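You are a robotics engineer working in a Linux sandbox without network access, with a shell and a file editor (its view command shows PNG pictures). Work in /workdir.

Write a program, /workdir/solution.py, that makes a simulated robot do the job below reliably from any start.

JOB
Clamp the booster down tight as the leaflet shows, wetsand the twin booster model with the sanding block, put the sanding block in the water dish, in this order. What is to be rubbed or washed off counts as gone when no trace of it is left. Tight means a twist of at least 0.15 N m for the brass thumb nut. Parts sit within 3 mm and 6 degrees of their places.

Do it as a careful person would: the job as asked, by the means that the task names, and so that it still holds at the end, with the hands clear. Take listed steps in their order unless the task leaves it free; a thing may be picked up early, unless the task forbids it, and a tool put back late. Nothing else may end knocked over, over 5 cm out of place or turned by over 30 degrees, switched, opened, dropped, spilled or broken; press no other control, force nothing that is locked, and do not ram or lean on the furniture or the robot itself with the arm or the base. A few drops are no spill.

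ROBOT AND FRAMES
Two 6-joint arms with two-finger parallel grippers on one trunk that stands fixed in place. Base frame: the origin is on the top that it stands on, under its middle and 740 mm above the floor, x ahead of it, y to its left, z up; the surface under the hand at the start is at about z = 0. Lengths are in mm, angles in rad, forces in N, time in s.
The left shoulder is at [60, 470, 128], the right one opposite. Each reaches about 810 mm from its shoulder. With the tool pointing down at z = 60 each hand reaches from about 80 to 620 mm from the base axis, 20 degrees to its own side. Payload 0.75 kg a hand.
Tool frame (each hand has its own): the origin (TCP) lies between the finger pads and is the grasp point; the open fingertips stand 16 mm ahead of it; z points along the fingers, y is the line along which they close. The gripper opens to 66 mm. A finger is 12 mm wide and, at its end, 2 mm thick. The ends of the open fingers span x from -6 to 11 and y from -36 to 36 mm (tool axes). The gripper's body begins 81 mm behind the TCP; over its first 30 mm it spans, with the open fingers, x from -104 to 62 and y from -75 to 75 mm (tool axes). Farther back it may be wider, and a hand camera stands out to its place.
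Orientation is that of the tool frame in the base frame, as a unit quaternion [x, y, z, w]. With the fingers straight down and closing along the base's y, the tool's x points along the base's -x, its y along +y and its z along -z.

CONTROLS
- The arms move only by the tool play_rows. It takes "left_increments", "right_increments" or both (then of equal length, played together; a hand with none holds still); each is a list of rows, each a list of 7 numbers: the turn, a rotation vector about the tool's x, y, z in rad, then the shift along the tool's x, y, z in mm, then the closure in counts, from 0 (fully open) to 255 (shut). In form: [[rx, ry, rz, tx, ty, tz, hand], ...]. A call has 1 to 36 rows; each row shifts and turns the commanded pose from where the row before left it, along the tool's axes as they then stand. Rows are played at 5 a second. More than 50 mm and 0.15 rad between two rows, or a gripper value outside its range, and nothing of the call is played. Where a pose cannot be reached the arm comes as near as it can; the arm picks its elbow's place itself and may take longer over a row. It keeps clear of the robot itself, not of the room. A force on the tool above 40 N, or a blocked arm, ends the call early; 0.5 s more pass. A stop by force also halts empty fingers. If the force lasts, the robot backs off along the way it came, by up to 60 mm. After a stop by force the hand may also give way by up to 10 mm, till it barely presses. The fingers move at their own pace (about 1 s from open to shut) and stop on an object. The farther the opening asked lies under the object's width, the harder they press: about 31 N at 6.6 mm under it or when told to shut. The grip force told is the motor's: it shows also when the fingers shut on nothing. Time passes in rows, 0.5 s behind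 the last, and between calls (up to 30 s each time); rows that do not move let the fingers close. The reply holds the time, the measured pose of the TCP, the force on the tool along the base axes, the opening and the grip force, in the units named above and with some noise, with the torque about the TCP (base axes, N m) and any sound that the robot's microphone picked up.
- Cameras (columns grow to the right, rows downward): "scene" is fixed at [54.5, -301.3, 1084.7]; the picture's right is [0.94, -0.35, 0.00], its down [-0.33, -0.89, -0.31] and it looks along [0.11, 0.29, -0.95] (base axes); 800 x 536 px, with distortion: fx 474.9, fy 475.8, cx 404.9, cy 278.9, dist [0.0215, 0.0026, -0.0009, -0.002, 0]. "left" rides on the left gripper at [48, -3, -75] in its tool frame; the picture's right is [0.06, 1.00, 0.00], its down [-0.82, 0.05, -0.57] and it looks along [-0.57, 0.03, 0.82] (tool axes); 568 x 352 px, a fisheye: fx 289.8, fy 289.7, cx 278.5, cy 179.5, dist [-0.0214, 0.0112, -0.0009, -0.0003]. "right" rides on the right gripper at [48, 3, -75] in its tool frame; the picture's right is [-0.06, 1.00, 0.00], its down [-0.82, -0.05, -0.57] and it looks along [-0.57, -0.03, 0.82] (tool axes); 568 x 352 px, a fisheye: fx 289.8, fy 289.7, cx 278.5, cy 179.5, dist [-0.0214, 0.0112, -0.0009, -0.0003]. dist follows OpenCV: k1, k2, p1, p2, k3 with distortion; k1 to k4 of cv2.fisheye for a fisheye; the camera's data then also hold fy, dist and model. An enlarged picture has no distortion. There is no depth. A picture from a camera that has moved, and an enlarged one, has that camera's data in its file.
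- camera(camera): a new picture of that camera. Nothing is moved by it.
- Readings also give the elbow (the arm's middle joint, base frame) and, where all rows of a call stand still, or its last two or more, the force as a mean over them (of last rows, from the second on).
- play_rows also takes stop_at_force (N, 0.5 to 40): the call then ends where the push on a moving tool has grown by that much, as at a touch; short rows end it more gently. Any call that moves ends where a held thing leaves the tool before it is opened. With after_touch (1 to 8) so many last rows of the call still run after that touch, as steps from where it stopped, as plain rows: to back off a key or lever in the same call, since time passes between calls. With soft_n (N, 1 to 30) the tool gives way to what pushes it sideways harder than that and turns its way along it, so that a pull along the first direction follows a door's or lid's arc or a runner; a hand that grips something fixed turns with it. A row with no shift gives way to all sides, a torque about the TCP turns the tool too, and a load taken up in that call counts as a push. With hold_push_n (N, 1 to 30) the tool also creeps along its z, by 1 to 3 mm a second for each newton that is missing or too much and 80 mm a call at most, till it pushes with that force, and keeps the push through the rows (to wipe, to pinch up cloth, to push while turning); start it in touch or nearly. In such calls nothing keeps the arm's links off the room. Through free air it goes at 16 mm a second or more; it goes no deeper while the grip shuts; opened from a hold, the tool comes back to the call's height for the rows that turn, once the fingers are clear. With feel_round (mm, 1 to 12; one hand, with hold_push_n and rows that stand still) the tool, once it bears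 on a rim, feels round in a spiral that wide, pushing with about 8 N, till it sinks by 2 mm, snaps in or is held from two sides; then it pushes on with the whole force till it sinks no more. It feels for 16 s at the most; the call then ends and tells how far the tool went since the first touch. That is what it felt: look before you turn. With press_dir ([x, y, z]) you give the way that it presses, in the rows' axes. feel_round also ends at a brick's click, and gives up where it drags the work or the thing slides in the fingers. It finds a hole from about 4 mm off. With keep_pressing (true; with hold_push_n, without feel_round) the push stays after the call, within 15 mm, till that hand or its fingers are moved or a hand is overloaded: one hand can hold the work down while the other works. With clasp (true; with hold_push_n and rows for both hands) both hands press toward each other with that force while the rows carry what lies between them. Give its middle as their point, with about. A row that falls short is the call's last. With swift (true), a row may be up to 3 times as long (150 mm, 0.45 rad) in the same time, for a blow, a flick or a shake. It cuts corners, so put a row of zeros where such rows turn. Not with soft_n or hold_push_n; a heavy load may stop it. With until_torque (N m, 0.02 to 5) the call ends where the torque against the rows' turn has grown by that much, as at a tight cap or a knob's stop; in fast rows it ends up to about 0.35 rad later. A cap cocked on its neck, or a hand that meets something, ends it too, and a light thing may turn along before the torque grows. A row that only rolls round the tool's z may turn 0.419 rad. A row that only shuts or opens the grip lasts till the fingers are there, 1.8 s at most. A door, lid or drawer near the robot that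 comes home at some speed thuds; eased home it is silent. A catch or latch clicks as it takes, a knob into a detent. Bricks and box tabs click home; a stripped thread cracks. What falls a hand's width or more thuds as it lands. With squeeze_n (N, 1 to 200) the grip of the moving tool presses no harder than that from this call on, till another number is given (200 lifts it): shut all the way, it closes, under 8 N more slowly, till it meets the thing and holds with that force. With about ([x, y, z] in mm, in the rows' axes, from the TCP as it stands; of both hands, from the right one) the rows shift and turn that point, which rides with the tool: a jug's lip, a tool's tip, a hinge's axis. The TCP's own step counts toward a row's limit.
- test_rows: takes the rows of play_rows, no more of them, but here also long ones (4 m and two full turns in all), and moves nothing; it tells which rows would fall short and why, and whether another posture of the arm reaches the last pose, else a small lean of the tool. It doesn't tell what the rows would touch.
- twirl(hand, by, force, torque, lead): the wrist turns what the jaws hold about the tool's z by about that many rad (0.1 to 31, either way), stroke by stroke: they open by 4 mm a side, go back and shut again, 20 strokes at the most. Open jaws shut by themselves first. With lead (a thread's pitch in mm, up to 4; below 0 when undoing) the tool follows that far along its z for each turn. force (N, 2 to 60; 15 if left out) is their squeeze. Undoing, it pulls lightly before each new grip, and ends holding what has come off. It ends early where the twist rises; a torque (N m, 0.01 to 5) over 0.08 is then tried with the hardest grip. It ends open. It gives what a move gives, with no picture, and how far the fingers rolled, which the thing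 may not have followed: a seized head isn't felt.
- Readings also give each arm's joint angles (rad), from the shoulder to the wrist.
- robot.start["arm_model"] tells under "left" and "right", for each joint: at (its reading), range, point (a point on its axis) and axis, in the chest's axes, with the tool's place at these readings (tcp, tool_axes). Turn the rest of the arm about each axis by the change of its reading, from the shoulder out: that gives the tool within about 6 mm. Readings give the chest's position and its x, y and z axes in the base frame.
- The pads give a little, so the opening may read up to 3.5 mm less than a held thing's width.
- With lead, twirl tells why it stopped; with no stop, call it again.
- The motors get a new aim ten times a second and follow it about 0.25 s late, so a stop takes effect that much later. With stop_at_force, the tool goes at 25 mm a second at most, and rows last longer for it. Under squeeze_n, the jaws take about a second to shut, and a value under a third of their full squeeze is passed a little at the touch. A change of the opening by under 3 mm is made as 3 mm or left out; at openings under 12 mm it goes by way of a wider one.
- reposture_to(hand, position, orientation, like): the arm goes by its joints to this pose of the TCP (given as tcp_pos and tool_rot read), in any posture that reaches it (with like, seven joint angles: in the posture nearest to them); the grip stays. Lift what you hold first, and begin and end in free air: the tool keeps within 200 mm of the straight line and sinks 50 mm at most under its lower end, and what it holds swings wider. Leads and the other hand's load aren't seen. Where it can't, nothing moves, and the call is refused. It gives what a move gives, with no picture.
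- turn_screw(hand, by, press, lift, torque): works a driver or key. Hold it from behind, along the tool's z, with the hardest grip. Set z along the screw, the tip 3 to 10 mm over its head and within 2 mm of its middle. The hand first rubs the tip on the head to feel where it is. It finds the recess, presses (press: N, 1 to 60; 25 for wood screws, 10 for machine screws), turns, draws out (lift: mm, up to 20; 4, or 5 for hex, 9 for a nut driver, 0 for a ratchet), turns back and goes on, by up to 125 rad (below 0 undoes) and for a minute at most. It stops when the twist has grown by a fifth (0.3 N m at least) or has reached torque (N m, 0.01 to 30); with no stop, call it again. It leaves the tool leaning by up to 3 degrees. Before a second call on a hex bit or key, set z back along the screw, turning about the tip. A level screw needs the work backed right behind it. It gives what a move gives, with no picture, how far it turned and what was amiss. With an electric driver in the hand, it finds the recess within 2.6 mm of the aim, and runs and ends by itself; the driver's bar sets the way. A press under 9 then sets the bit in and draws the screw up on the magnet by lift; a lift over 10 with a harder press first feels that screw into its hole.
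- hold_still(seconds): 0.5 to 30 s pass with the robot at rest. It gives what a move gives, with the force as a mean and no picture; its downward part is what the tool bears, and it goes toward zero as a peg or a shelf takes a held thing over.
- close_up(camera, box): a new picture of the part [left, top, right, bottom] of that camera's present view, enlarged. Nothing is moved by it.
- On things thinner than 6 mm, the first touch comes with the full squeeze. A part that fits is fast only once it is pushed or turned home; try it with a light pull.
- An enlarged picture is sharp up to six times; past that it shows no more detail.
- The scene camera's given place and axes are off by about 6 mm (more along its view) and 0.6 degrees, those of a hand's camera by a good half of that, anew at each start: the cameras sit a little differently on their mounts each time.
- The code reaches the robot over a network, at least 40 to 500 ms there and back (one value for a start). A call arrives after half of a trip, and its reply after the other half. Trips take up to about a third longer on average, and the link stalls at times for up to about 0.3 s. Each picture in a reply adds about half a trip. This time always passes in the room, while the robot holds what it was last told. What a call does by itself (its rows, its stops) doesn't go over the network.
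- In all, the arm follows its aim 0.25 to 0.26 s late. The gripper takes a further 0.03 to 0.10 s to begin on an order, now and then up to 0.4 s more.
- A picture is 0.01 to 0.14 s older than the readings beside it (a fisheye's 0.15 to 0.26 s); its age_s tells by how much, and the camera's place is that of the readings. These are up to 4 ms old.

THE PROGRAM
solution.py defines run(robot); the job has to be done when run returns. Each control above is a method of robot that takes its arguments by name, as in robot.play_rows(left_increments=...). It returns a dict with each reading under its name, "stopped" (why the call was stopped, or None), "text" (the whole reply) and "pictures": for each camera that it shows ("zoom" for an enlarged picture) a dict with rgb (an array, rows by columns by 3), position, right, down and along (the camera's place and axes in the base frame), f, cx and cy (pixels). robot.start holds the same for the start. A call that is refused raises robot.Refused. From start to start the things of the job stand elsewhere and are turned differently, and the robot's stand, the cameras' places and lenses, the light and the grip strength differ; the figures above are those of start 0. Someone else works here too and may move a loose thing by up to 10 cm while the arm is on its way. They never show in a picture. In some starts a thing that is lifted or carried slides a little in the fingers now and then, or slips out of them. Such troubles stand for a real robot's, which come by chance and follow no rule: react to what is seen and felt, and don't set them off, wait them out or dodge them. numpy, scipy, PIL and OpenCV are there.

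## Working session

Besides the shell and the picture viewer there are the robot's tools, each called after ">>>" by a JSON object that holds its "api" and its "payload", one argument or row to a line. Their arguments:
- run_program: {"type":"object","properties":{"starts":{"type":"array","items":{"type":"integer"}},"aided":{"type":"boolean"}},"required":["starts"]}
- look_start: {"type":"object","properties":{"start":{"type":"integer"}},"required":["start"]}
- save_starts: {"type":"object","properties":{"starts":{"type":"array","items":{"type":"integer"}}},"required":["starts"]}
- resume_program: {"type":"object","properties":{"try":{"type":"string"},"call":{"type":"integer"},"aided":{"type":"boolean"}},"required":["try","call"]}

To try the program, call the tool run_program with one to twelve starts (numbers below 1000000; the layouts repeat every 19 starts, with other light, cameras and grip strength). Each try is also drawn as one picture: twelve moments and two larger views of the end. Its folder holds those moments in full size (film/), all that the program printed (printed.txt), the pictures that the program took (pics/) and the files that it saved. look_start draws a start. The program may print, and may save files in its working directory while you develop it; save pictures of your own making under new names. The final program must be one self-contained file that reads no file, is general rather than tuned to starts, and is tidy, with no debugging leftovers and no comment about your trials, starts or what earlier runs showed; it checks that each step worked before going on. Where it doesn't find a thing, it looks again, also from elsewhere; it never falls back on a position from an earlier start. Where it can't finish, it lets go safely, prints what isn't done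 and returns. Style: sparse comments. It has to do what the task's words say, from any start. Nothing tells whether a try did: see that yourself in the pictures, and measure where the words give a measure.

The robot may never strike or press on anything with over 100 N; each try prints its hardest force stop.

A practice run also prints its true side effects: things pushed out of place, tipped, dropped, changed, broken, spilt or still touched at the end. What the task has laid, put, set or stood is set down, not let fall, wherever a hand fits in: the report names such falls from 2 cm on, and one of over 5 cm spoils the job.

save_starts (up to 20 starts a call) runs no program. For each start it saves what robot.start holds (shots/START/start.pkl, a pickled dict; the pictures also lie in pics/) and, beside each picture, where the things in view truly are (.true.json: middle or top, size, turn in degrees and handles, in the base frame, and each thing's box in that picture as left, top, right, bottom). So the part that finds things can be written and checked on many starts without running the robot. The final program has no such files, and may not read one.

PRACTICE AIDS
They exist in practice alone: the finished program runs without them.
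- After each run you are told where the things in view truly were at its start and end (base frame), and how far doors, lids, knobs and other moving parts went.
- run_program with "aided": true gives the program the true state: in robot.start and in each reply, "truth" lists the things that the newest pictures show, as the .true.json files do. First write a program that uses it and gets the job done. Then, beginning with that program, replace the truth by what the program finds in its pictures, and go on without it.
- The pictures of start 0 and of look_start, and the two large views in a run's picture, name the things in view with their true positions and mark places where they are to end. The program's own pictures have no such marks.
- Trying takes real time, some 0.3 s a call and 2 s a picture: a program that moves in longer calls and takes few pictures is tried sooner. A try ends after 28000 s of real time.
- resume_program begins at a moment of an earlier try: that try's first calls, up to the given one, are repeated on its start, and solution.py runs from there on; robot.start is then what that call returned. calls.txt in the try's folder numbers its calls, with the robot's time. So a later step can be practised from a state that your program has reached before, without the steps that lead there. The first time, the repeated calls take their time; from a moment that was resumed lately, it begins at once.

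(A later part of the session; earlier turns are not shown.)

```bash
cd /workdir && cat src/a_geom.py src/b_shapes.py src/c_vision.py
```

```text
"""Assembles the sanding cradle, wet-sands the twin booster and leaves the block in the water dish."""
import contextlib
import functools
import itertools

import cv2
import numpy as np
from scipy import ndimage
from scipy.optimize import least_squares
from scipy.spatial import ConvexHull
from scipy.spatial.transform import Rotation

DEG = np.pi / 180
EX, EY, EZ = np.eye(3)


# ---------------------------------------------------------------- poses (4 x 4, mm)

def rot(vec):
    return Rotation.from_rotvec(np.array(vec, float)).as_matrix()


def rotvec(R):
    return Rotation.from_matrix(R[:3, :3]).as_rotvec()


def pose(p=(0, 0, 0), R=None):
    T = np.eye(4)
    T[:3, 3] = p
    if R is not None:
        T[:3, :3] = R
    return T


def shift(x=0.0, y=0.0, z=0.0):
    return pose((x, y, z))


def turn(axis, angle):
    return pose(R=rot(np.asarray(axis) * angle))


def inv(T):
    return pose(-T[:3, :3].T @ T[:3, 3], T[:3, :3].T)


def apply(T, P):
    return np.asarray(P, float) @ T[:3, :3].T + T[:3, 3]


def norm(v):
    return np.linalg.norm(v, axis=-1)


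def unit(v):
    return v / np.maximum(norm(v), 1e-9)[..., None]


def moved(T, d):
    return pose(T[:3, 3] + d, T[:3, :3])


def nudged(T, x):
    """T shifted by x[:3] and turned about its own origin by x[3:], both in the outer axes."""
    return pose(T[:3, 3] + x[:3], rot(x[3:]) @ T[:3, :3])


def offset(T, origin):
    return np.r_[T[:3, 3] - origin[:3, 3], rotvec(T[:3, :3] @ origin[:3, :3].T)]


def between(A, B, count):
    """Evenly spaced poses from A (left out) to B."""
    return [nudged(A, offset(B, A) * k / count) for k in range(1, count + 1)]


def heading(T):
    return np.arctan2(T[1, 0], T[0, 0])


def slope(v):
    return np.arccos(np.clip(v[2], -1, 1))


def wrap(a, period=2 * np.pi):
    return (a + period / 2) % period - period / 2


# ---------------------------------------------------------------- shapes

class Shape:
    """Edges with their two face normals, for matching, and convex solids, for hiding and clearance."""

    def __init__(self):
        self.rows, self.solids, self.corners = [], [], []

    def edge(self, a, b, n1, n2, weight=1.0):
        """A weight of 0 marks a crease of a round face, seen only as an outline."""
        self.rows.append(np.r_[a, b, unit(np.array(n1, float)), unit(np.array(n2, float)), weight])

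    def solid(self, points):
        self.solids.append(np.unique(ConvexHull(points).equations.round(4), axis=0))
        self.corners.append(np.array(points, float))
        return self

    def prism(self, outline, x0, x1, pieces=None, weight=1.0):
        """An anticlockwise outline in (y, z), drawn out along x."""
        pts = [np.array([0.0, y, z]) for y, z in outline]
        normals = [np.cross(b - a, EX) for a, b in zip(pts, pts[1:] + pts[:1])]
        for i, (a, b) in enumerate(zip(pts, pts[1:] + pts[:1])):
            self.edge(a + x0 * EX, b + x0 * EX, normals[i], -EX, weight)
            self.edge(a + x1 * EX, b + x1 * EX, normals[i], EX, weight)
            sharp = unit(normals[i - 1]) @ unit(normals[i]) < 0.3
            self.edge(a + x0 * EX, a + x1 * EX, normals[i - 1], normals[i], weight * sharp)
        for piece in pieces or [outline]:
            self.solid([(x, y, z) for x in (x0, x1) for y, z in piece])
        return self

    def box(self, x0, x1, y0, y1, z0, z1, weight=1.0):
        return self.prism([(y0, z0), (y1, z0), (y1, z1), (y0, z1)], x0, x1, weight=weight)

    def rounded(self, points):
        """A smooth convex body, seen only by its outline."""
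        hull = ConvexHull(points)
        for i, (corners, others) in enumerate(zip(hull.simplices, hull.neighbors)):
            for k, j in enumerate(others):
                if i < j and hull.equations[i, :3] @ hull.equations[j, :3] < 0.9999:
                    self.edge(*hull.points[np.delete(corners, k)], hull.equations[i, :3], hull.equations[j, :3], 0)
        return self.solid(points)

    def lathe(self, profile, at=np.eye(4), sides=32, solid=True):
        """Rows of (radius, height, edge weight), from bottom to top, turned about the z of `at`."""
        ang = np.arange(sides + 1) * 2 * np.pi / sides
        out = np.c_[np.cos(ang), np.sin(ang), 0 * ang] @ at[:3, :3].T
        mid, up = unit(out[:-1] + out[1:]), at[:3, 2]
        rings = [at[:3, 3] + out * r * (1 + 3.3 / sides ** 2) + up * h for r, h, _ in profile]
        faces = [np.tile(-up, (sides, 1))]
        faces += [mid * (b[1] - a[1]) - up * (b[0] - a[0]) for a, b in zip(profile, profile[1:])]
        faces += [np.tile(up, (sides, 1))]
        for k, i in itertools.product(range(len(profile)), range(sides)):
            self.edge(rings[k][i], rings[k][i + 1], faces[k][i], faces[k + 1][i], profile[k][2])
            if k and profile[k][1] != profile[k - 1][1]:
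                self.edge(rings[k - 1][i], rings[k][i], faces[k][i - 1], faces[k][i], 0)
        if solid:
            self.solid(np.vstack([ring[:-1:sides // 8] for ring in rings]))
        return self

    def rim(self, radius, z, facing, weight=2.0):
        """The mouth of a hole on the z axis."""
        ang = np.arange(25) * np.pi / 12
        ring = np.c_[np.cos(ang), np.sin(ang), 0 * ang] * radius * 1.006 + z * EZ
        for a, b in zip(ring, ring[1:]):
            self.edge(a, b, facing * EZ, facing * EZ, weight)
        return self

    def done(self, gains=(0.6, 1.0, 1.0)):
        """gains: how much brightness and the two colour ratios count at its edges."""
        self.gains = np.array(gains, np.float32)
        table = np.array(self.rows).reshape(-1, 13)
        self.a, self.b, self.n1, self.n2 = (table[:, i:i + 3] for i in (0, 3, 6, 9))
        self.weight = table[:, 12]
        self.points = np.vstack(self.corners)
        self.lo, self.hi = self.points.min(0), self.points.max(0)
        self.centre = (self.lo + self.hi) / 2
        return self

    def hides(self, P, eye, grow=-0.25):
        """Which of the points P this shape hides from the eye (all in its own frame)."""
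        hidden = np.zeros(len(P), bool)
        for planes in self.solids:
            f0 = P @ planes[:, :3].T + planes[:, 3] - grow
            f1 = planes[:, :3] @ eye + planes[:, 3] - grow
            t = f0 / np.where(np.abs(f0 - f1) < 1e-9, 1e-9, f0 - f1)
            enter = np.where(f0 > 0, np.where(f1 > 0, 2.0, t), 0.0).max(1)
            leave = np.where((f0 <= 0) & (f1 > 0), t, 1.0).min(1)
            hidden |= enter < leave
        return hidden

    def distance(self, P):
        """A lower bound of the distance of each point from the shape, negative inside."""
        return np.min([(P @ planes[:, :3].T + planes[:, 3]).max(1) for planes in self.solids], axis=0)

    def seen_edges(self, eye):
        view = eye - self.a
        front1, front2 = (self.n1 * view).sum(1) > 0, (self.n2 * view).sum(1) > 0
        outline = front1 != front2
        keep = outline | (front1 & (self.weight > 0))
        weight = np.where(outline, np.maximum(self.weight, 1.0), self.weight * 0.7)
        return self.a[keep], self.b[keep], weight[keep]


# ---------------------------------------------------------------- the things (origin: middle of the underside)

BOARD_TOP = 8.0
PLATE_TOP = 14.0
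DISH_FLOOR = 5.0
STUD_X = 95.0
STUD_TIP = 86.0
PIN_TIP = 34.0
TUBE_Y, TUBE_R = 22.5, 15.0
SEAMS = np.array([-86.8, -46.0, -11.0, 50.0, 96.3])
SADDLE_SEAT, BOOSTER_SEAT, BAR_SEAT, NUT_SEAT = PLATE_TOP, 26.9, 48.5, 70.4
GREY = (1.0, 0.5, 0.5)


def plate_shape():
    s, top = Shape().box(-130, 130, -54.9, 54.9, 0, PLATE_TOP), PLATE_TOP
    signs = list(itertools.product((-1, 1), repeat=2))
    for x in (-STUD_X, 0, STUD_X):
        tip = STUD_TIP if x else PIN_TIP
        s.lathe([(2.95, top, 1), (2.95, tip - 1, 0), (2.2, tip, 0)], shift(x), 16)
        for a, b in signs:
            s.lathe([(2.9, top, 1), (2.9, top + 4.6, 0), (1.5, top + 6, 0)], shift(x + a * 10.6, b * 33.8), 16)
    for a, b in signs:
        s.lathe([(3.9, top, 1), (3.9, top + 32.5, 0), (2, top + 34.4, 0)], shift(a * 118, b * 22.45), 16)
    return s.done(GREY)


def saddle_shape():
    half = [(42, 0), (42, 20.9), (37, 20.9), (27.8, 11.9), (17.1, 11.9), (7.9, 20.9)]
    outline = half + [(-y, z) for y, z in half[::-1]]
    horn = [(42, 11.9), (42, 20.9), (37, 20.9), (27.8, 11.9)]
    pieces = [[(-42, 0), (42, 0), (42, 11.9), (-42, 11.9)], horn, [(-y, z) for y, z in horn], outline[4:8]]
    return Shape().prism(outline, -7, 7, pieces).rim(3.5, 20.9, 1).rim(3.5, 0, -1).done()


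def bar_shape():
    half = [(37.1, 12), (37.1, 0), (42, 0), (42, 22)]
    foot = [(37.1, 0), (42, 0), (42, 12), (37.1, 12)]
    pieces = [[(-42, 12), (42, 12), (42, 22), (-42, 22)], foot, [(-y, z) for y, z in foot]]
    s = Shape().prism(half + [(-y, z) for y, z in half[::-1]], -7, 7, pieces)
    s.box(-6.3, 6.3, 13.5, 31.5, 8.4, 12, 0).box(-6.3, 6.3, -31.5, -13.5, 8.4, 12, 0)
    return s.rim(3.85, 22, 1).rim(3.85, 12, -1).done((1.0, 1.7, 1.4))


def nut_shape():
    s = Shape().lathe([(6.5, 0, 1), (6.5, 6, 0)]).lathe([(12.9, 6, 0), (13.25, 6.3, 0), (13.25, 15.2, 0), (12.9, 16, 1)])
    return s.rim(3.8, 16, 1).rim(3.3, 0, -1, 1).done()


def booster_shape():
    s = Shape()
    for y in (-TUBE_Y, TUBE_Y):
        s.lathe([(13, -111, 1), (15.1, -107.5, 0), (15.1, 97, 0), (13.2, 111.4, 1)],
                shift(0, y, TUBE_R) @ turn(EY, np.pi / 2))
    for x in (-66, 82):
        for dx in (-6.2, 6.2):
            s.edge((x + dx, -8, 20), (x + dx, 8, 20), EZ, np.sign(dx) * EX, 2)
        s.solid(list(itertools.product((x - 6, x + 6), (-8, 8), (10, 20))))
        s.solid(list(itertools.product((x - 6, x + 6), (-2, 2), (20, 33))))
    return s.done(GREY)


def block_shape():
    half, ways = np.array([22, 13.6]), [(1, 0), (0.707, 0.707), (0, 1)]
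    s = Shape().rounded([(*((half - 1.5 + np.multiply(way, radius)) * signs), z) for way in ways
                         for signs in itertools.product((-1, 1), repeat=2) for radius, z in ((1.5, 0), (1.5, 22.5), (0.6, 23.9))])
    ring = np.c_[half * [(1, 1), (-1, 1), (-1, -1), (1, -1)], [4.3] * 4]
    for a, b in zip(ring, np.roll(ring, -1, 0)):
        s.edge(a + 1.5 * unit(b - a), b - 1.5 * unit(b - a), np.cross(b - a, EZ), np.cross(b - a, EZ))
    return s.done()


def dish_shape():
    s = Shape().lathe([(49, 0, 1), (53.5, 32, 1)], sides=48, solid=False).rim(50.3, 32, 1, 1)
    ring = [rot(EZ * a * DEG) @ EX for a in range(0, 361, 30)]
    for pair in zip(ring, ring[1:]):
        s.solid([way * radius + z * EZ for way in pair for radius, z in ((46, 0), (49, 0), (50.3, 32), (53.5, 32))])
    return s.solid([way * 49 + z * EZ for way in ring[1:] for z in (0, DISH_FLOOR)]).done((1, 1, 1))


@functools.lru_cache
def finger_shape(gap, length=97.0):
    s = Shape()
    for k in (-1, 1):
        tip = np.array([[5, 0, 16], [-5, 0, 16], [-5, 1.7, 16], [5, 1.7, 16]])
        back = tip + np.array([[6.3, 0, -30], [-9.8, 2.7, -30], [-9.8, 13.1, -30], [6.3, 13.1, -30]]) * length / 30
        tip, back = (tip + gap / 2 * EY) * [1, k, 1], (back + gap / 2 * EY) * [1, k, 1]
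        normals = [np.cross(tip[(i + 1) % 4] - tip[i], back[i] - tip[i]) for i in range(4)]
        normals = [n * np.sign(n @ (tip[i] - np.vstack([tip, back]).mean(0))) for i, n in enumerate(normals)]
        for i in range(4):
            s.edge(tip[i], tip[(i + 1) % 4], normals[i], EZ, 0)
            s.edge(tip[i], back[i], normals[i - 1], normals[i], 0)
        s.solid(np.vstack([tip, back]))
    return s.done(GREY)


SHAPES = {
    "plate": plate_shape(),
    "saddle": saddle_shape(),
    "bar": bar_shape(),
    "nut": nut_shape(),
    "booster": booster_shape(),
    "block": block_shape(),
    "dish": dish_shape(),
    "board": Shape().box(-400, 400, -160, 160, 0, BOARD_TOP).done(),
}


# ---------------------------------------------------------------- pictures

class View:
    """One picture with its camera. T is the camera's pose in the base frame."""

    def __init__(self, pic):
        u, _, vt = np.linalg.svd(np.column_stack([pic["right"], pic["down"], pic["along"]]))
        self.T = pose(pic["position"], u @ vt)
        self.rgb = np.asarray(pic["rgb"])
        self.size = np.array(self.rgb.shape[1::-1])
        self.f = np.array([pic["f"], pic.get("fy", pic["f"])], float)
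        self.c = np.array([pic["cx"], pic["cy"]], float)
        self.model, self.dist = pic.get("model"), pic.get("dist")
        self.blockers = []

    def pixels(self, P):
        """Pixels of points given in the base frame."""
        C = (np.asarray(P, float) - self.T[:3, 3]) @ self.T[:3, :3]
        xy = C[..., :2] / np.maximum(C[..., 2:], 1e-3)
        if self.model == "fisheye":
            r = np.maximum(norm(xy), 1e-9)[..., None]
            a = np.arctan(r)
            xy = xy * a * np.polyval([*self.dist[::-1], 1], a * a) / r
        elif self.model:
            k1, k2, p1, p2, k3 = self.dist
            x, y = xy[..., 0], xy[..., 1]
            r2 = x * x + y * y
            k = np.polyval([k3, k2, k1, 1], r2)
            xy = np.stack([x * k + 2 * p1 * x * y + p2 * (r2 + 2 * x * x),
                           y * k + 2 * p2 * x * y + p1 * (r2 + 2 * y * y)], -1)
        return xy * self.f + self.c

    def under(self, uv, z):
        """The points at height z that the pixels show, in a picture without distortion."""
        rays = np.concatenate([(uv - self.c) / self.f, np.ones_like(uv[..., :1])], -1) @ self.T[:3, :3].T
        return self.T[:3, 3] + rays * (z - self.T[2, 3]) / rays[..., 2:]

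    def inside(self, uv, margin=2):
        return ((uv >= margin) & (uv <= self.size - 1 - margin)).all(-1)

    def scale(self, p):
        """Pixels per mm near the point p."""
        return self.f[0] / max((p - self.T[:3, 3]) @ self.T[:3, 2], 20.0)

    def hidden(self, P):
        out = np.zeros(len(P), bool)
        for shape, T, grow in self.blockers:
            out |= shape.hides(apply(inv(T), P), apply(inv(T), self.T[:3, 3]), grow)
        return out

    def smooth(self):
        return cv2.GaussianBlur(self.rgb.astype(np.float32), (0, 0), 0.7)


def enlarged(robot, camera, low, high):
    box = np.clip([low, high], 0, np.shape(robot.start["pictures"][camera]["rgb"])[1::-1])
    return View(robot.close_up(camera=camera, box=box.astype(int).ravel().tolist())["pictures"]["zoom"])


def tones(rgb):
    """Log brightness and two log colour ratios: a shadow changes little but the first."""
    return np.log(rgb + 28) @ np.array([[1 / 3, 1.6, 0], [1 / 3, -1.6, 1.2], [1 / 3, 0, -1.2]], np.float32)


def sample(image, uv):
    uv = uv.astype(np.float32)
    return cv2.remap(image, uv[..., 0], uv[..., 1], cv2.INTER_LINEAR, borderMode=cv2.BORDER_REPLICATE)


def edge_points(view, shape, T, count=420, cut=True):
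    """Evenly spread visible edge points (shape frame), their tangents and weights."""
    eye = apply(inv(T), view.T[:3, 3])
    a, b, weight = shape.seen_edges(eye)
    span = norm(np.cross(b - a, unit((a + b) / 2 - eye))) / norm((a + b) / 2 - eye) * weight
    total = np.r_[0, np.cumsum(span)]
    at = (np.arange(count) + 0.5) / count * total[-1]
    i = np.clip(np.searchsorted(total, at) - 1, 0, len(a) - 1)
    P = a[i] + (b - a)[i] * ((at - total[i]) / np.maximum(span[i], 1e-12))[:, None]
    world, keep = apply(T, P), ~shape.hides(P, eye)
    if cut:
        keep &= view.inside(view.pixels(world), 3) & ((world - view.T[:3, 3]) @ view.T[:3, 2] > 15) & ~view.hidden(world)
    return P[keep], unit(b - a)[i][keep], np.minimum(weight[i][keep], 1.0)


def edge_frames(view, T, P, tangent):
    uv = view.pixels(apply(T, P))
    along = unit(view.pixels(apply(T, P + 0.1 * tangent)) - uv)
    return uv, along, along[:, ::-1] * [1, -1]


def edge_peaks(view, uv, along, across, reach, gains, keep=4):
    """The clearest picture edges across each model edge: signed distances (px) and clarity (0 to 1)."""
    s = np.arange(-reach - 2, reach + 3, dtype=float)
    grid = uv[:, None] + s[None, :, None] * across[:, None]
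    lines = [sample(view.smooth, grid + k * along[:, None]) for k in (-1.5, 0, 1.5)]
    mean = sum(lines) / 3
    step, tone = norm(mean[:, 2:] - mean[:, :-2]), tones(mean)
    before, here, after = step[:, :-2], step[:, 1:-1], step[:, 2:]
    contrast = norm((tone[:, 3:-1] - tone[:, 1:-3]) * gains)
    sideways = norm((tones(lines[2]) - tones(lines[0]))[:, 2:-2] * gains)
    strength = np.maximum(contrast - 0.7 * sideways - 0.012, 0) * ((here >= before) & (here > after))
    fine = 0.5 * (before - after) / np.minimum(before - 2 * here + after, -1e-9)
    place = s[2:-2] + np.clip(fine, -0.5, 0.5)
    best = np.argsort(-strength, axis=1)[:, :keep]
    strength = np.take_along_axis(strength, best, 1)
    return np.take_along_axis(place, best, 1), strength ** 2 / (strength ** 2 + 0.07 ** 2)


def pixel_rates(view, T, P, across):
    """How far each edge point moves across its edge (px) per unit of a nudge of T."""
    world = apply(T, P)
    uv = view.pixels(world)
    rates = np.stack([((view.pixels(world + 0.05 * e) - uv) * across).sum(1) / 0.05 for e in np.eye(3)], 1)
    return np.c_[rates, np.cross(world - T[:3, 3], rates)]


class Fit:
    """A pose, the share of its edges found (in all, and in the worst direction) and in sight, and its information."""

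    def __init__(self, T, score=0.0, worst=0.0, sight=0.0, info=None):
        self.T, self.score, self.worst, self.sight, self.info = T, score, worst, sight, info


def fit_edges(view, shape, T, prior, reaches=(16, 8, 4, 3), anchor=None, count=420):
    """Refines the pose T on the picture's edges. prior: 6 x 6 information of the offset from the anchor."""
    anchor = T if anchor is None else anchor
    count = int(count / np.clip(len(edge_points(view, shape, T, 100)[0]) / 80, 0.25, 1))
    for reach in reaches:
        P, tangent, weight = edge_points(view, shape, T, count)
        if len(P) < 12:
            return Fit(T)
        uv, along, across = edge_frames(view, T, P, tangent)
        place, clarity = edge_peaks(view, uv, along, across, reach, shape.gains, 4 if reach < 10 else 6)
        J, x, start = pixel_rates(view, T, P, across), np.zeros(6), offset(T, anchor)
        for sigma in np.geomspace(reach * 0.55, max(reach * 0.16, 0.6), 7):
            miss = place - (J @ x)[:, None]
            like = clarity * np.exp(-0.5 * (miss / sigma) ** 2)
            share = like / (like.sum(1, keepdims=True) + 0.15) * weight[:, None] * 0.2 / sigma ** 2
            H = (J * share.sum(1)[:, None]).T @ J + prior
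            x = x + np.linalg.solve(H, J.T @ (share * miss).sum(1) - prior @ (start + x))
        T = nudged(T, x)
    miss = place - (J @ x)[:, None]
    hit = (clarity * np.exp(-0.5 * (miss / 1.0) ** 2)).max(1)
    ways = np.arange(12) * np.pi / 12
    facing = (across @ [np.cos(ways), np.sin(ways)]) ** 4 * weight[:, None] + 1e-6
    return Fit(T, hit @ weight / weight.sum(), (hit @ facing / facing.sum(0)).min(), len(P) / count, H)


def belief(mm, degrees, axes=np.eye(3)):
    """Information matrix from standard deviations along the given axes."""
    sigma = np.r_[np.broadcast_to(mm, 3), np.broadcast_to(degrees, 3) * DEG]
    both = np.kron(np.eye(2), axes)
    return both @ np.diag(sigma ** -2.0) @ both.T
```

```bash
cd /workdir && cat src/d_search.py src/e_kin.py src/f_hand.py
```

```text
def edge_maps(rgb, gains, zoom):
    """How clear an edge of each of eight directions lies at or next to each pixel of the resized picture."""
    small = cv2.resize(rgb, None, fx=zoom, fy=zoom, interpolation=cv2.INTER_AREA if zoom < 1 else cv2.INTER_LINEAR)
    tone = tones(cv2.GaussianBlur(small.astype(np.float32), (0, 0), 0.7)) * gains
    gx, gy = (cv2.Sobel(tone, cv2.CV_32F, *d, ksize=3, scale=0.25) for d in ((1, 0), (0, 1)))
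    xx, xy, yy = (gx * gx).sum(2), (gx * gy).sum(2), (gy * gy).sum(2)
    angles = np.arange(8, dtype=np.float32) * np.pi / 8
    steps = [np.sqrt(np.abs(c * c * xx + 2 * c * s * xy + s * s * yy)) for c, s in zip(np.cos(angles), np.sin(angles))]
    maps = []
    for k in range(8):
        strength = np.maximum(steps[k] - steps[k - 4] - 0.012, 0) ** 2
        maps.append(cv2.GaussianBlur(strength / (strength + 0.07 ** 2), (0, 0), 0.6))
    return np.pad(maps, ((0, 0), (1, 1), (1, 1)))


def edge_ways(across):
    return np.round(np.arctan2(across[:, 1], across[:, 0]) * 8 / np.pi).astype(int) % 8


def sweep(view, shape, starts, mm, keep=4):
    """The best matches among level shifts of the poses in starts, by up to mm."""
    step = max(1.3, mm / 24)
    zoom = min(1.5 / (step * view.scale(starts[0][:3, 3])), 1.0)
    line = np.arange(-(mm // step), mm // step + 1) * step
    shifts = np.stack(np.meshgrid(line, line, 0.0), -1).reshape(-1, 3)
    corners = shifts[[0, len(line) - 1, -len(line), -1], None]
    span = view.pixels(np.vstack([apply(T, shape.points) for T in starts]) + corners).reshape(-1, 2)
    low = np.clip(span.min(0) - 12, 0, view.size - 24).astype(int)
    high = np.clip(span.max(0) + 12, low + 24, view.size).astype(int)
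    maps = edge_maps(view.rgb[low[1]:high[1], low[0]:high[0]], shape.gains, zoom)
    found = []
    for T in starts:
        P, tangent, weight = edge_points(view, shape, T, 150)
        if len(P) < 12:
            continue
        way = edge_ways(edge_frames(view, T, P, tangent)[2])
        uv = np.round((view.pixels(apply(T, P) + shifts[:, None]) - low + 0.5) * zoom + 0.5).astype(int)
        uv = np.clip(uv, 0, np.array(maps.shape[:0:-1]) - 1)
        score = (maps[way, uv[..., 1], uv[..., 0]] @ weight / weight.sum()).reshape(len(line), -1)
        peaks = np.flatnonzero(score == ndimage.maximum_filter(score, 5))
        found += [(score.flat[i], moved(T, shifts[i])) for i in peaks[np.argsort(-score.flat[peaks])[:keep]]]
    return [T for _, T in sorted(found, key=lambda item: -item[0])[:keep]]


def turned(T, degrees, step=3.0):
    """T turned about the vertical in steps, by up to so many degrees either way."""
    count = int(np.ceil(degrees / step))
    return [nudged(T, np.r_[0, 0, 0, 0, 0, k * step * DEG]) for k in sorted(range(-count, count + 1), key=abs)]


def best_fit(view, shape, starts, prior, anchor=None, shakes=4):
    """The best edge fit from the starts, and from poses scattered round the leader."""
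    px = view.scale(starts[0][:3, 3])
    reaches = [int(np.clip(mm * px, least, 22)) for mm, least in ((4, 6), (2, 4), (1, 3), (0.6, 3))]
    fits = [(fit_edges(view, shape, T, prior, reaches, anchor), T) for T in starts]
    best, start = max(fits, key=lambda item: item[0].score)
    noise = np.random.default_rng(0)
    spread = np.minimum(np.sqrt(np.diag(np.linalg.inv(prior))), [1.5, 1.5, 2.5, 0.06, 0.06, 0.03])
    for _ in range(shakes):
        fit = fit_edges(view, shape, nudged(best.T, noise.normal(0, spread)), prior, reaches[1:],
                        start if anchor is None else anchor)
        best = max(best, fit, key=lambda item: item.score)
    return best


def overhead(views, low=(0, -590), high=(600, 510), px=1.5):
    """Pictures taken from one place, joined as if the camera had looked straight down on the top."""
    eye = views[0].T[:3, 3]
    xs, ys = np.arange(low[0] + 1.5 / px, high[0], 4 / px), np.arange(high[1] - 1.5 / px, low[1], -4 / px)
    ground = np.stack([*np.meshgrid(xs, ys), np.zeros((len(ys), len(xs)))], -1)
    rgb, depth = np.zeros((4 * len(ys), 4 * len(xs), 3), np.uint8), np.zeros((4 * len(ys), 4 * len(xs)), np.float32)
    for view in views:
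        uv = cv2.resize(view.pixels(ground).astype(np.float32), None, fx=4, fy=4)
        margin = np.minimum(uv, view.size.astype(np.float32) - 1 - uv).min(-1)
        rgb[margin > depth] = sample(view.rgb, uv)[margin > depth]
        depth = np.maximum(depth, margin)
    rgb[depth == 0] = rgb[depth > 0].mean(0)
    return View(dict(rgb=rgb, position=eye, right=EX, down=-EY, along=-EZ, f=px * eye[2],
                     cx=(eye[0] - low[0]) * px, cy=(high[1] - eye[1]) * px))


def mosaic(lens, close_up):
    """What a camera sees of the top, joined from enlarged parts of its view."""
    grid = np.stack(np.meshgrid(np.arange(20, 561, 20), np.arange(-540, 461, 20), 10.0), -1).reshape(-1, 3)
    grid = grid[lens.inside(lens.pixels(grid)) & ~lens.hidden(grid)]
    uv, tile = lens.pixels(grid), lens.size * lens.scale(grid.mean(0)) / 1.7
    corner = (uv.min(0) + uv.max(0) - np.ceil(np.ptp(uv, axis=0) / tile) * tile) / 2
    return overhead([close_up(corner + cell * tile - 4, corner + (cell + 1) * tile + 4)
                     for cell in np.unique((uv - corner) // tile, axis=0)])


def scan(view, shape, starts, step, bonus, keep):
    """The best matches anywhere in an overhead view, among level shifts of the poses in starts."""
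    zoom = view.T[2, 3] / (view.f[0] * step)
    maps, border = edge_maps(view.rgb, shape.gains, zoom)[:, 1:-1, 1:-1], int(norm(shape.hi - shape.lo) / step) + 20
    rows, columns = maps.shape[1:]
    maps = np.pad(maps, ((0, 0), (border, border), (border, border)))
    cell = int(view.T[2, 3] * (0.1 + 0.03 * step) / step)
    score, choice = np.zeros((rows, columns), np.float32), np.zeros((rows, columns), int)

    def place(row, column):
        return view.under((np.array([column, row]) + 0.5) / zoom - 0.5, 0.0)

    for r, c in itertools.product(range(0, rows, cell), range(0, columns, cell)):
        best, chosen = score[r:r + cell, c:c + cell], choice[r:r + cell, c:c + cell]
        h, w = best.shape
        windows = np.lib.stride_tricks.sliding_window_view(maps, (h, w), (1, 2))
        for i, start in enumerate(starts):
            T = moved(start, place(r + h // 2, c + w // 2))
            P, tangent, weight = edge_points(view, shape, T, 100, cut=False)
            uv, _, across = edge_frames(view, T, P, tangent)
            u, v = np.round((uv + 0.5) * zoom - 0.5).astype(int).T + border - [[w // 2], [h // 2]]
            seen = windows[edge_ways(across), v.clip(0, windows.shape[1] - 1), u.clip(0, windows.shape[2] - 1)]
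            ways = (tangent[:, :2].T ** 2 * weight).astype(np.float32)
            here = np.sqrt(np.tensordot(ways / ways.sum(1, keepdims=True), seen, 1).prod(0))
            chosen[here > best], best[here > best] = i, here[here > best]
    score += cv2.resize(bonus, (columns, rows))
    peaks = np.argwhere(score == ndimage.maximum_filter(score, int(min(shape.hi - shape.lo) / step) * 2 + 1))
    return [moved(starts[choice[r, c]], place(r, c)) for r, c in sorted(peaks, key=lambda p: -score[p[0], p[1]])[:keep]]

# ---------------------------------------------------------------- arm geometry

JOINTS = [0, 1, 3, 4, 5, 6]
DOWN = np.diag([-1.0, 1.0, -1.0])


def screw(axis, point, angle):
    K = np.array([[0, -axis[2], axis[1]], [axis[2], 0, -axis[0]], [-axis[1], axis[0], 0]])
    R = np.eye(3) + np.sin(angle) * K + (1 - np.cos(angle)) * K @ K
    return pose(point - R @ point, R)


def angle_about(axis, a, b):
    a, b = a - axis * (axis @ a), b - axis * (axis @ b)
    return np.arctan2(axis @ np.cross(a, b), a @ b)


class Chain:
    """Six joints: a turntable, two parallel hinges and a ball wrist."""

    def __init__(self, model, chest):
        self.range = np.array(model["range"], float)[JOINTS]
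        self.axes = unit(np.array(model["axis"], float)[JOINTS]) @ chest[:3, :3].T
        self.points = apply(chest, np.array(model["point"], float)[JOINTS])
        u, _, vt = np.linalg.svd(np.array(model["tool_axes"], float).T)
        self.tool = chest @ pose(model["tcp"], u @ vt)
        links = self.links(-np.array(model["at"], float)[JOINTS])
        self.axes = np.array([T[:3, :3] @ a for T, a in zip(links, self.axes)])
        self.points = np.array([apply(T, p) for T, p in zip(links, self.points)])
        self.tool = links[-1] @ self.tool
        self.shoulder, self.wrist = self.points[1], apply(inv(self.tool), self.points[4])
        self.upper, self.fore = self.points[2] - self.points[1], self.points[4] - self.points[2]
        self.span = norm(self.upper) + norm(self.fore)

    def links(self, q):
        return list(itertools.accumulate(map(screw, self.axes, self.points, q), np.matmul))

    def forward(self, q):
        return self.links(q)[-1] @ self.tool

    def jacobian(self, q):
        links = self.links(q)
        tip = (links[-1] @ self.tool)[:3, 3]
        axes = np.array([T[:3, :3] @ a for T, a in zip(links, self.axes)])
        points = np.array([apply(T, p) for T, p in zip(links, self.points)])
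        return np.vstack([np.cross(axes, tip - points).T, axes.T])

    def slack(self, T):
        """How much farther the wrist could be stretched out, in mm."""
        return self.span - norm(apply(T, self.wrist) - self.shoulder)

    def refine(self, q, T):
        """The joint angles next to q that give the pose T."""
        weights = np.array([1, 1, 1, 200, 200, 200])
        for _ in range(2):
            J = self.jacobian(q) * weights[:, None]
            q = q + np.linalg.solve(J.T @ J + 10 * np.eye(6), J.T @ (offset(T, self.forward(q)) * weights))
        return q

    def inverse(self, T):
        """Joint angles with the elbow up and the wrist bent down, for a pose within reach."""
        a, w = self.axes, apply(T, self.wrist) - self.shoulder
        q = np.zeros(6)
        q[0] = angle_about(a[0], EX, w)
        w = screw(a[0], np.zeros(3), -q[0])[:3, :3] @ w
        bend = (w @ w - self.upper @ self.upper - self.fore @ self.fore) / (2 * norm(self.upper) * norm(self.fore))
        q[2] = np.arccos(np.clip(bend, -1, 1)) * np.sign(a[2][1]) - angle_about(a[2], self.upper, self.fore)
        q[1] = angle_about(a[1], self.upper + screw(a[2], np.zeros(3), q[2])[:3, :3] @ self.fore, w)
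        R = self.links(q[:3])[-1][:3, :3].T @ T[:3, :3] @ self.tool[:3, :3].T
        spin = R @ a[5]
        q[4] = np.arccos(np.clip(spin @ a[5], -1, 1))
        q[3] = angle_about(a[3], screw(a[4], np.zeros(3), q[4])[:3, :3] @ a[5], spin)
        rest = (screw(a[3], np.zeros(3), q[3]) @ screw(a[4], np.zeros(3), q[4]))[:3, :3].T @ R
        q[5] = angle_about(a[5], a[4], rest @ a[4])
        return q



# ---------------------------------------------------------------- one arm with its gripper and camera

MOUNTS = {"left": pose((48, -2.93, -74.7), rot(np.array([-28.07, -26.4, 83.62]) * DEG)),
          "right": pose((48, 2.93, -74.7), rot(np.array([-26.84, -28.52, 90.24]) * DEG))}
FINGERS = shift(3.2)
FULL_OPENING = 66.0
FRICTION = np.array([3, 11, 7, 2.5, 4, 4]) * 1e-3
RUN_UP = np.array([14, 22, 16, -16, -20, 16]) * 1e-3
BODY = Shape().box(-104, 62, -75, 75, -190, -81).box(28, 78, -25, 25, -100, -58).done()


class Mishap(Exception):
    """A step did not go as planned."""


@functools.lru_cache
def hand_points(gap):
    """Points on the fingers and the body, in the tool frame."""
    depth = np.array([0, 4, 9, 15, 22, 30, 42, 56, 75, 97])[:, None, None] / 97
    fingers = [c[:4] + (c[4:] - c[:4]) * depth for c in finger_shape(gap).corners]
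    underside = np.stack(np.meshgrid(np.linspace(-104, 62, 7), np.linspace(-75, 75, 7), -81.0), -1)
    return np.vstack([apply(FINGERS, np.reshape(fingers, (-1, 3))), underside.reshape(-1, 3), BODY.points])


def hands_apart(A, gap_a, B, gap_b):
    """The least distance between two hands at the poses A and B."""
    distances = []
    for T, own, other in ((inv(A) @ B, gap_a, gap_b), (inv(B) @ A, gap_b, gap_a)):
        points = apply(T, hand_points(round(other)))
        distances += [BODY.distance(points).min(), finger_shape(round(own)).distance(apply(inv(FINGERS), points)).min()]
    return min(distances)


class Hand:
    """Poses are true ones: the joints' zero errors and the camera's mount are corrected here."""

    def __init__(self, robot, side):
        self.robot, self.side = robot, side
        self.sign = 1 if side == "left" else -1
        self.chain = Chain(robot.start["arm_model"][side], shift(z=robot.start["chest position"][2]))
        self.lens = View(robot.start["pictures"][side])
        self.mount, self.error = MOUNTS[side], np.zeros(6)
        self.sag, self.way = np.array([0, 4, 0, 0, 2, 0]) * 1e-3, np.zeros(6)
        self.closure = 0
        self.load, self.hold = None, None
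        self.note(robot.start)
        self.aim, self.aim_known = self.read, False

    def note(self, reply):
        position, quaternion, angles, self.gap, self.force = (
            reply[f"{self.side}_{key}"] for key in ("tcp_pos", "tool_rot", "joint angles", "finger_gap", "force"))
        self.read = pose(position, Rotation.from_quat(quaternion).as_matrix())
        self.q = self.chain.refine(np.array(angles)[JOINTS], self.read)
        self.reply = reply

    @property
    def T(self):
        return self.chain.forward(self.q + self.error)

    def joints(self, T, slack=3.0, margin=0.02):
        """The joint readings that put the tool at T, or None."""
        if self.chain.slack(T) < slack:
            return None
        q = self.chain.inverse(T) - self.error
        low, high = self.chain.range.T
        return q if (q > low + margin).all() and (q < high - margin).all() and q[4] > 0.1 + margin else None

    def lifted(self, T, height):
        """T raised, and drawn in toward the shoulder as far as the reach asks for."""
        T = moved(T, height * EZ)
        arm = apply(T, self.chain.wrist) - self.chain.shoulder
        most = np.sqrt(max((self.chain.span - 6) ** 2 - arm[2] ** 2, 0))
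        return moved(T, -unit(arm * [1, 1, 0]) * max(norm(arm[:2]) - most, 0))

    def rows_to(self, T):
        """Rows are rounded as the robot rounds them, so that the commanded pose stays known."""
        step = offset(T, self.aim)
        rows = []
        for point in between(self.aim, T, int(max(norm(step[:3]) / 48, norm(step[3:]) / 0.145)) + 1):
            change = inv(self.aim) @ point
            spin, way = rotvec(change).round(3), change[:3, 3].round(1)
            self.aim = self.aim @ pose(way, rot(spin))
            rows.append([*spin.tolist(), *way.tolist(), self.closure])
        return rows

    def command(self, q):
        return self.chain.forward(q - self.sag + FRICTION * self.way)

    def assume_rest(self):
        """After the robot has changed the commanded pose by itself."""
        self.aim, self.aim_known = self.command(self.q), False

    def send(self, rows, **options):
        """Plays the rows. False where they ended early."""
        for i in range(0, len(rows), 36):
            self.note(self.robot.play_rows(**{f"{self.side}_increments": rows[i:i + 36]}, **options))
            dbg_call(self, options)  #dbg
            early = bool(self.reply["stopped"]) or "short" in self.reply["text"]
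            if early or "hold_push_n" in options:
                self.assume_rest()
            if early:
                return False
        return True

    def follow(self, path, free=True, **options):
        """Goes through the joint readings in path, leading each joint by its friction."""
        rows, anchor = [], self.q - 0.003 * self.way
        for q in path:
            anchor = np.clip(anchor, q - 0.003, q + 0.003)
            self.way = (q - anchor) / 0.003
            rows += self.rows_to(self.command(q))
        sliding = ((path[-1] - np.array([self.q] + path)) * self.way).max(0) > 0.012
        done = self.send(rows + self.rows_to(self.aim), **options)
        if done and free:
            self.sag = np.clip(self.sag + 0.7 * (self.q - path[-1]) * sliding, -0.05, 0.05)
        return done

    def path_to(self, goal, step):
        way = offset(goal, self.T)
        count = int(max(norm(way[:3]) / step, norm(way[3:]) / 0.08)) + 1
        path = [self.joints(T, 1, 0) for T in between(self.T, goal, count)]
        if any(q is None for q in path) or np.abs(np.diff([self.q] + path, axis=0)).max() > 0.6:
            raise Mishap(f"the {self.side} arm cannot go straight there")
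        return path

    def go_on(self, goal, step, **options):
        """Goes on in the same direction as before, so with the same lag. False where it was stopped."""
        lag = self.chain.refine(self.q, self.aim) - self.q
        rows = [row for q in self.path_to(goal, step) for row in self.rows_to(self.chain.forward(q + lag))]
        return self.send(rows + self.rows_to(self.aim), **options)

    def stroke(self, strokes):
        """Plays short straight strokes, each given by its poses and a lead. Gives the mean force at their end."""
        rows = []
        for poses, lead in strokes:
            path = [self.joints(T, 1, 0) for T in poses]
            if any(q is None for q in path):
                raise Mishap(f"the {self.side} arm does not reach there")
            self.way = np.clip(self.way + (path[-1] - path[0]) / 0.003, -1, 1)
            aims = [moved(self.command(q), lead) for q in path]
            rows += [row for T in between(self.aim, aims[0], 2) + aims[1:] for row in self.rows_to(T)]
        if not self.send(rows + self.rows_to(self.aim) * 3):
            raise Mishap(f"the {self.side} arm was stopped on its way")
        return np.array(self.reply.get(f"{self.side}_mean force", self.force))

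    def pressing(self, force, way):
        """The options of a call that pushes along the way with that force."""
        ahead = self.chain.forward(self.path_to(moved(self.T, 20 * way), 20)[-1])
        way = self.aim[:3, :3].T @ unit(ahead[:3, 3] - self.chain.forward(self.q)[:3, 3])
        return dict(hold_push_n=force, press_dir=way.tolist())

    def press(self, force, depth, way=-EZ, **options):
        """Creeps along the way, by about that depth, till the tool pushes with that force."""
        return self.send(self.rows_to(self.aim) * min(int(6 + depth / 2.5), 36), **self.pressing(force, way), **options)

    def move(self, goal, step=15.0, free=True, **options):
        if not self.follow(self.path_to(goal, step), free, **options):
            raise Mishap(f"the {self.side} arm was stopped on its way")

    def settle(self, goal, mm=0.6, tries=5):
        """Comes down to the goal from the same side till it is hit: friction spoils small corrections."""
        end = self.joints(goal)
        if end is None:
            raise Mishap(f"the {self.side} arm does not reach there")
        for _ in range(tries):
            if not self.follow([end - RUN_UP * share for share in (1, 1, 0.6, 0.3, 0.1, 0)]):
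                raise Mishap(f"the {self.side} arm was stopped on its way")
            if norm(offset(self.T, goal)[:3] * [1, 1, 0.5]) < mm:
                break
        dbg('settle', _, offset(self.T, goal) * [1, 1, 1, 57, 57, 57])  #dbg

    def resync(self):
        """Makes the commanded pose known again after the robot has changed it by itself."""
        if not self.aim_known:
            self.note(self.robot.reposture_to(
                hand=self.side, position=self.aim[:3, 3].tolist(), like=list(self.reply[f"{self.side}_joint angles"]),
                orientation=Rotation.from_matrix(self.aim[:3, :3]).as_quat().tolist()))
            self.aim_known = True

    def open(self, width):
        self.closure = int(np.clip(255 * (1 - width / FULL_OPENING), 0, 255))
        self.send(self.rows_to(self.aim))

    def shut(self):
        self.closure = 255
        self.send(self.rows_to(self.aim) * 3)

    def roll(self, angle, step=0.41, **options):
        """Turns the last joint alone, clockwise as seen from behind the tool. False where it was stopped."""
        count = int(abs(angle) / step) + 1
        step = round(float(angle) / count, 3)
        self.aim = self.aim @ turn(EZ, count * step)
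        return self.send([[0, 0, step, 0, 0, 0, self.closure]] * count + self.rows_to(self.aim), **options)

    @property
    def rolled(self):
        return -self.sign * self.q[5]

    def twist(self):
        """The torque against a clockwise roll."""
        return -self.read[:3, 2] @ self.reply[f"{self.side}_wrist_torque"]

    def lens_at(self, T):
        """The camera as it would stand with the tool at T."""
        self.lens.T, self.lens.blockers = T @ self.mount, [(finger_shape(round(self.gap)), T @ FINGERS, 1.0)]
        return self.lens

    def look(self, points):
        """An enlarged picture of the part of the camera's view that holds the points."""
        uv = np.clip(self.lens_at(self.T).pixels(points), (50, 0), self.lens.size - (50, 0))
        middle, half = (uv.min(0) + uv.max(0)) / 2, np.maximum(np.ptp(uv, axis=0) / 2 + 6, 120)
        return self.close_up(middle - half, middle + half)

    def close_up(self, low, high):
        view = enlarged(self.robot, self.side, low, high)
        view.q = self.chain.refine(self.q, view.T @ inv(MOUNTS[self.side]))
        view.tool = self.chain.forward(view.q + self.error)
        view.T = view.tool @ self.mount
        view.blockers = [(finger_shape(round(self.gap)), view.tool @ FINGERS, 1.0)]
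        dbg_view(view, self.gap)  #dbg
        return view
```

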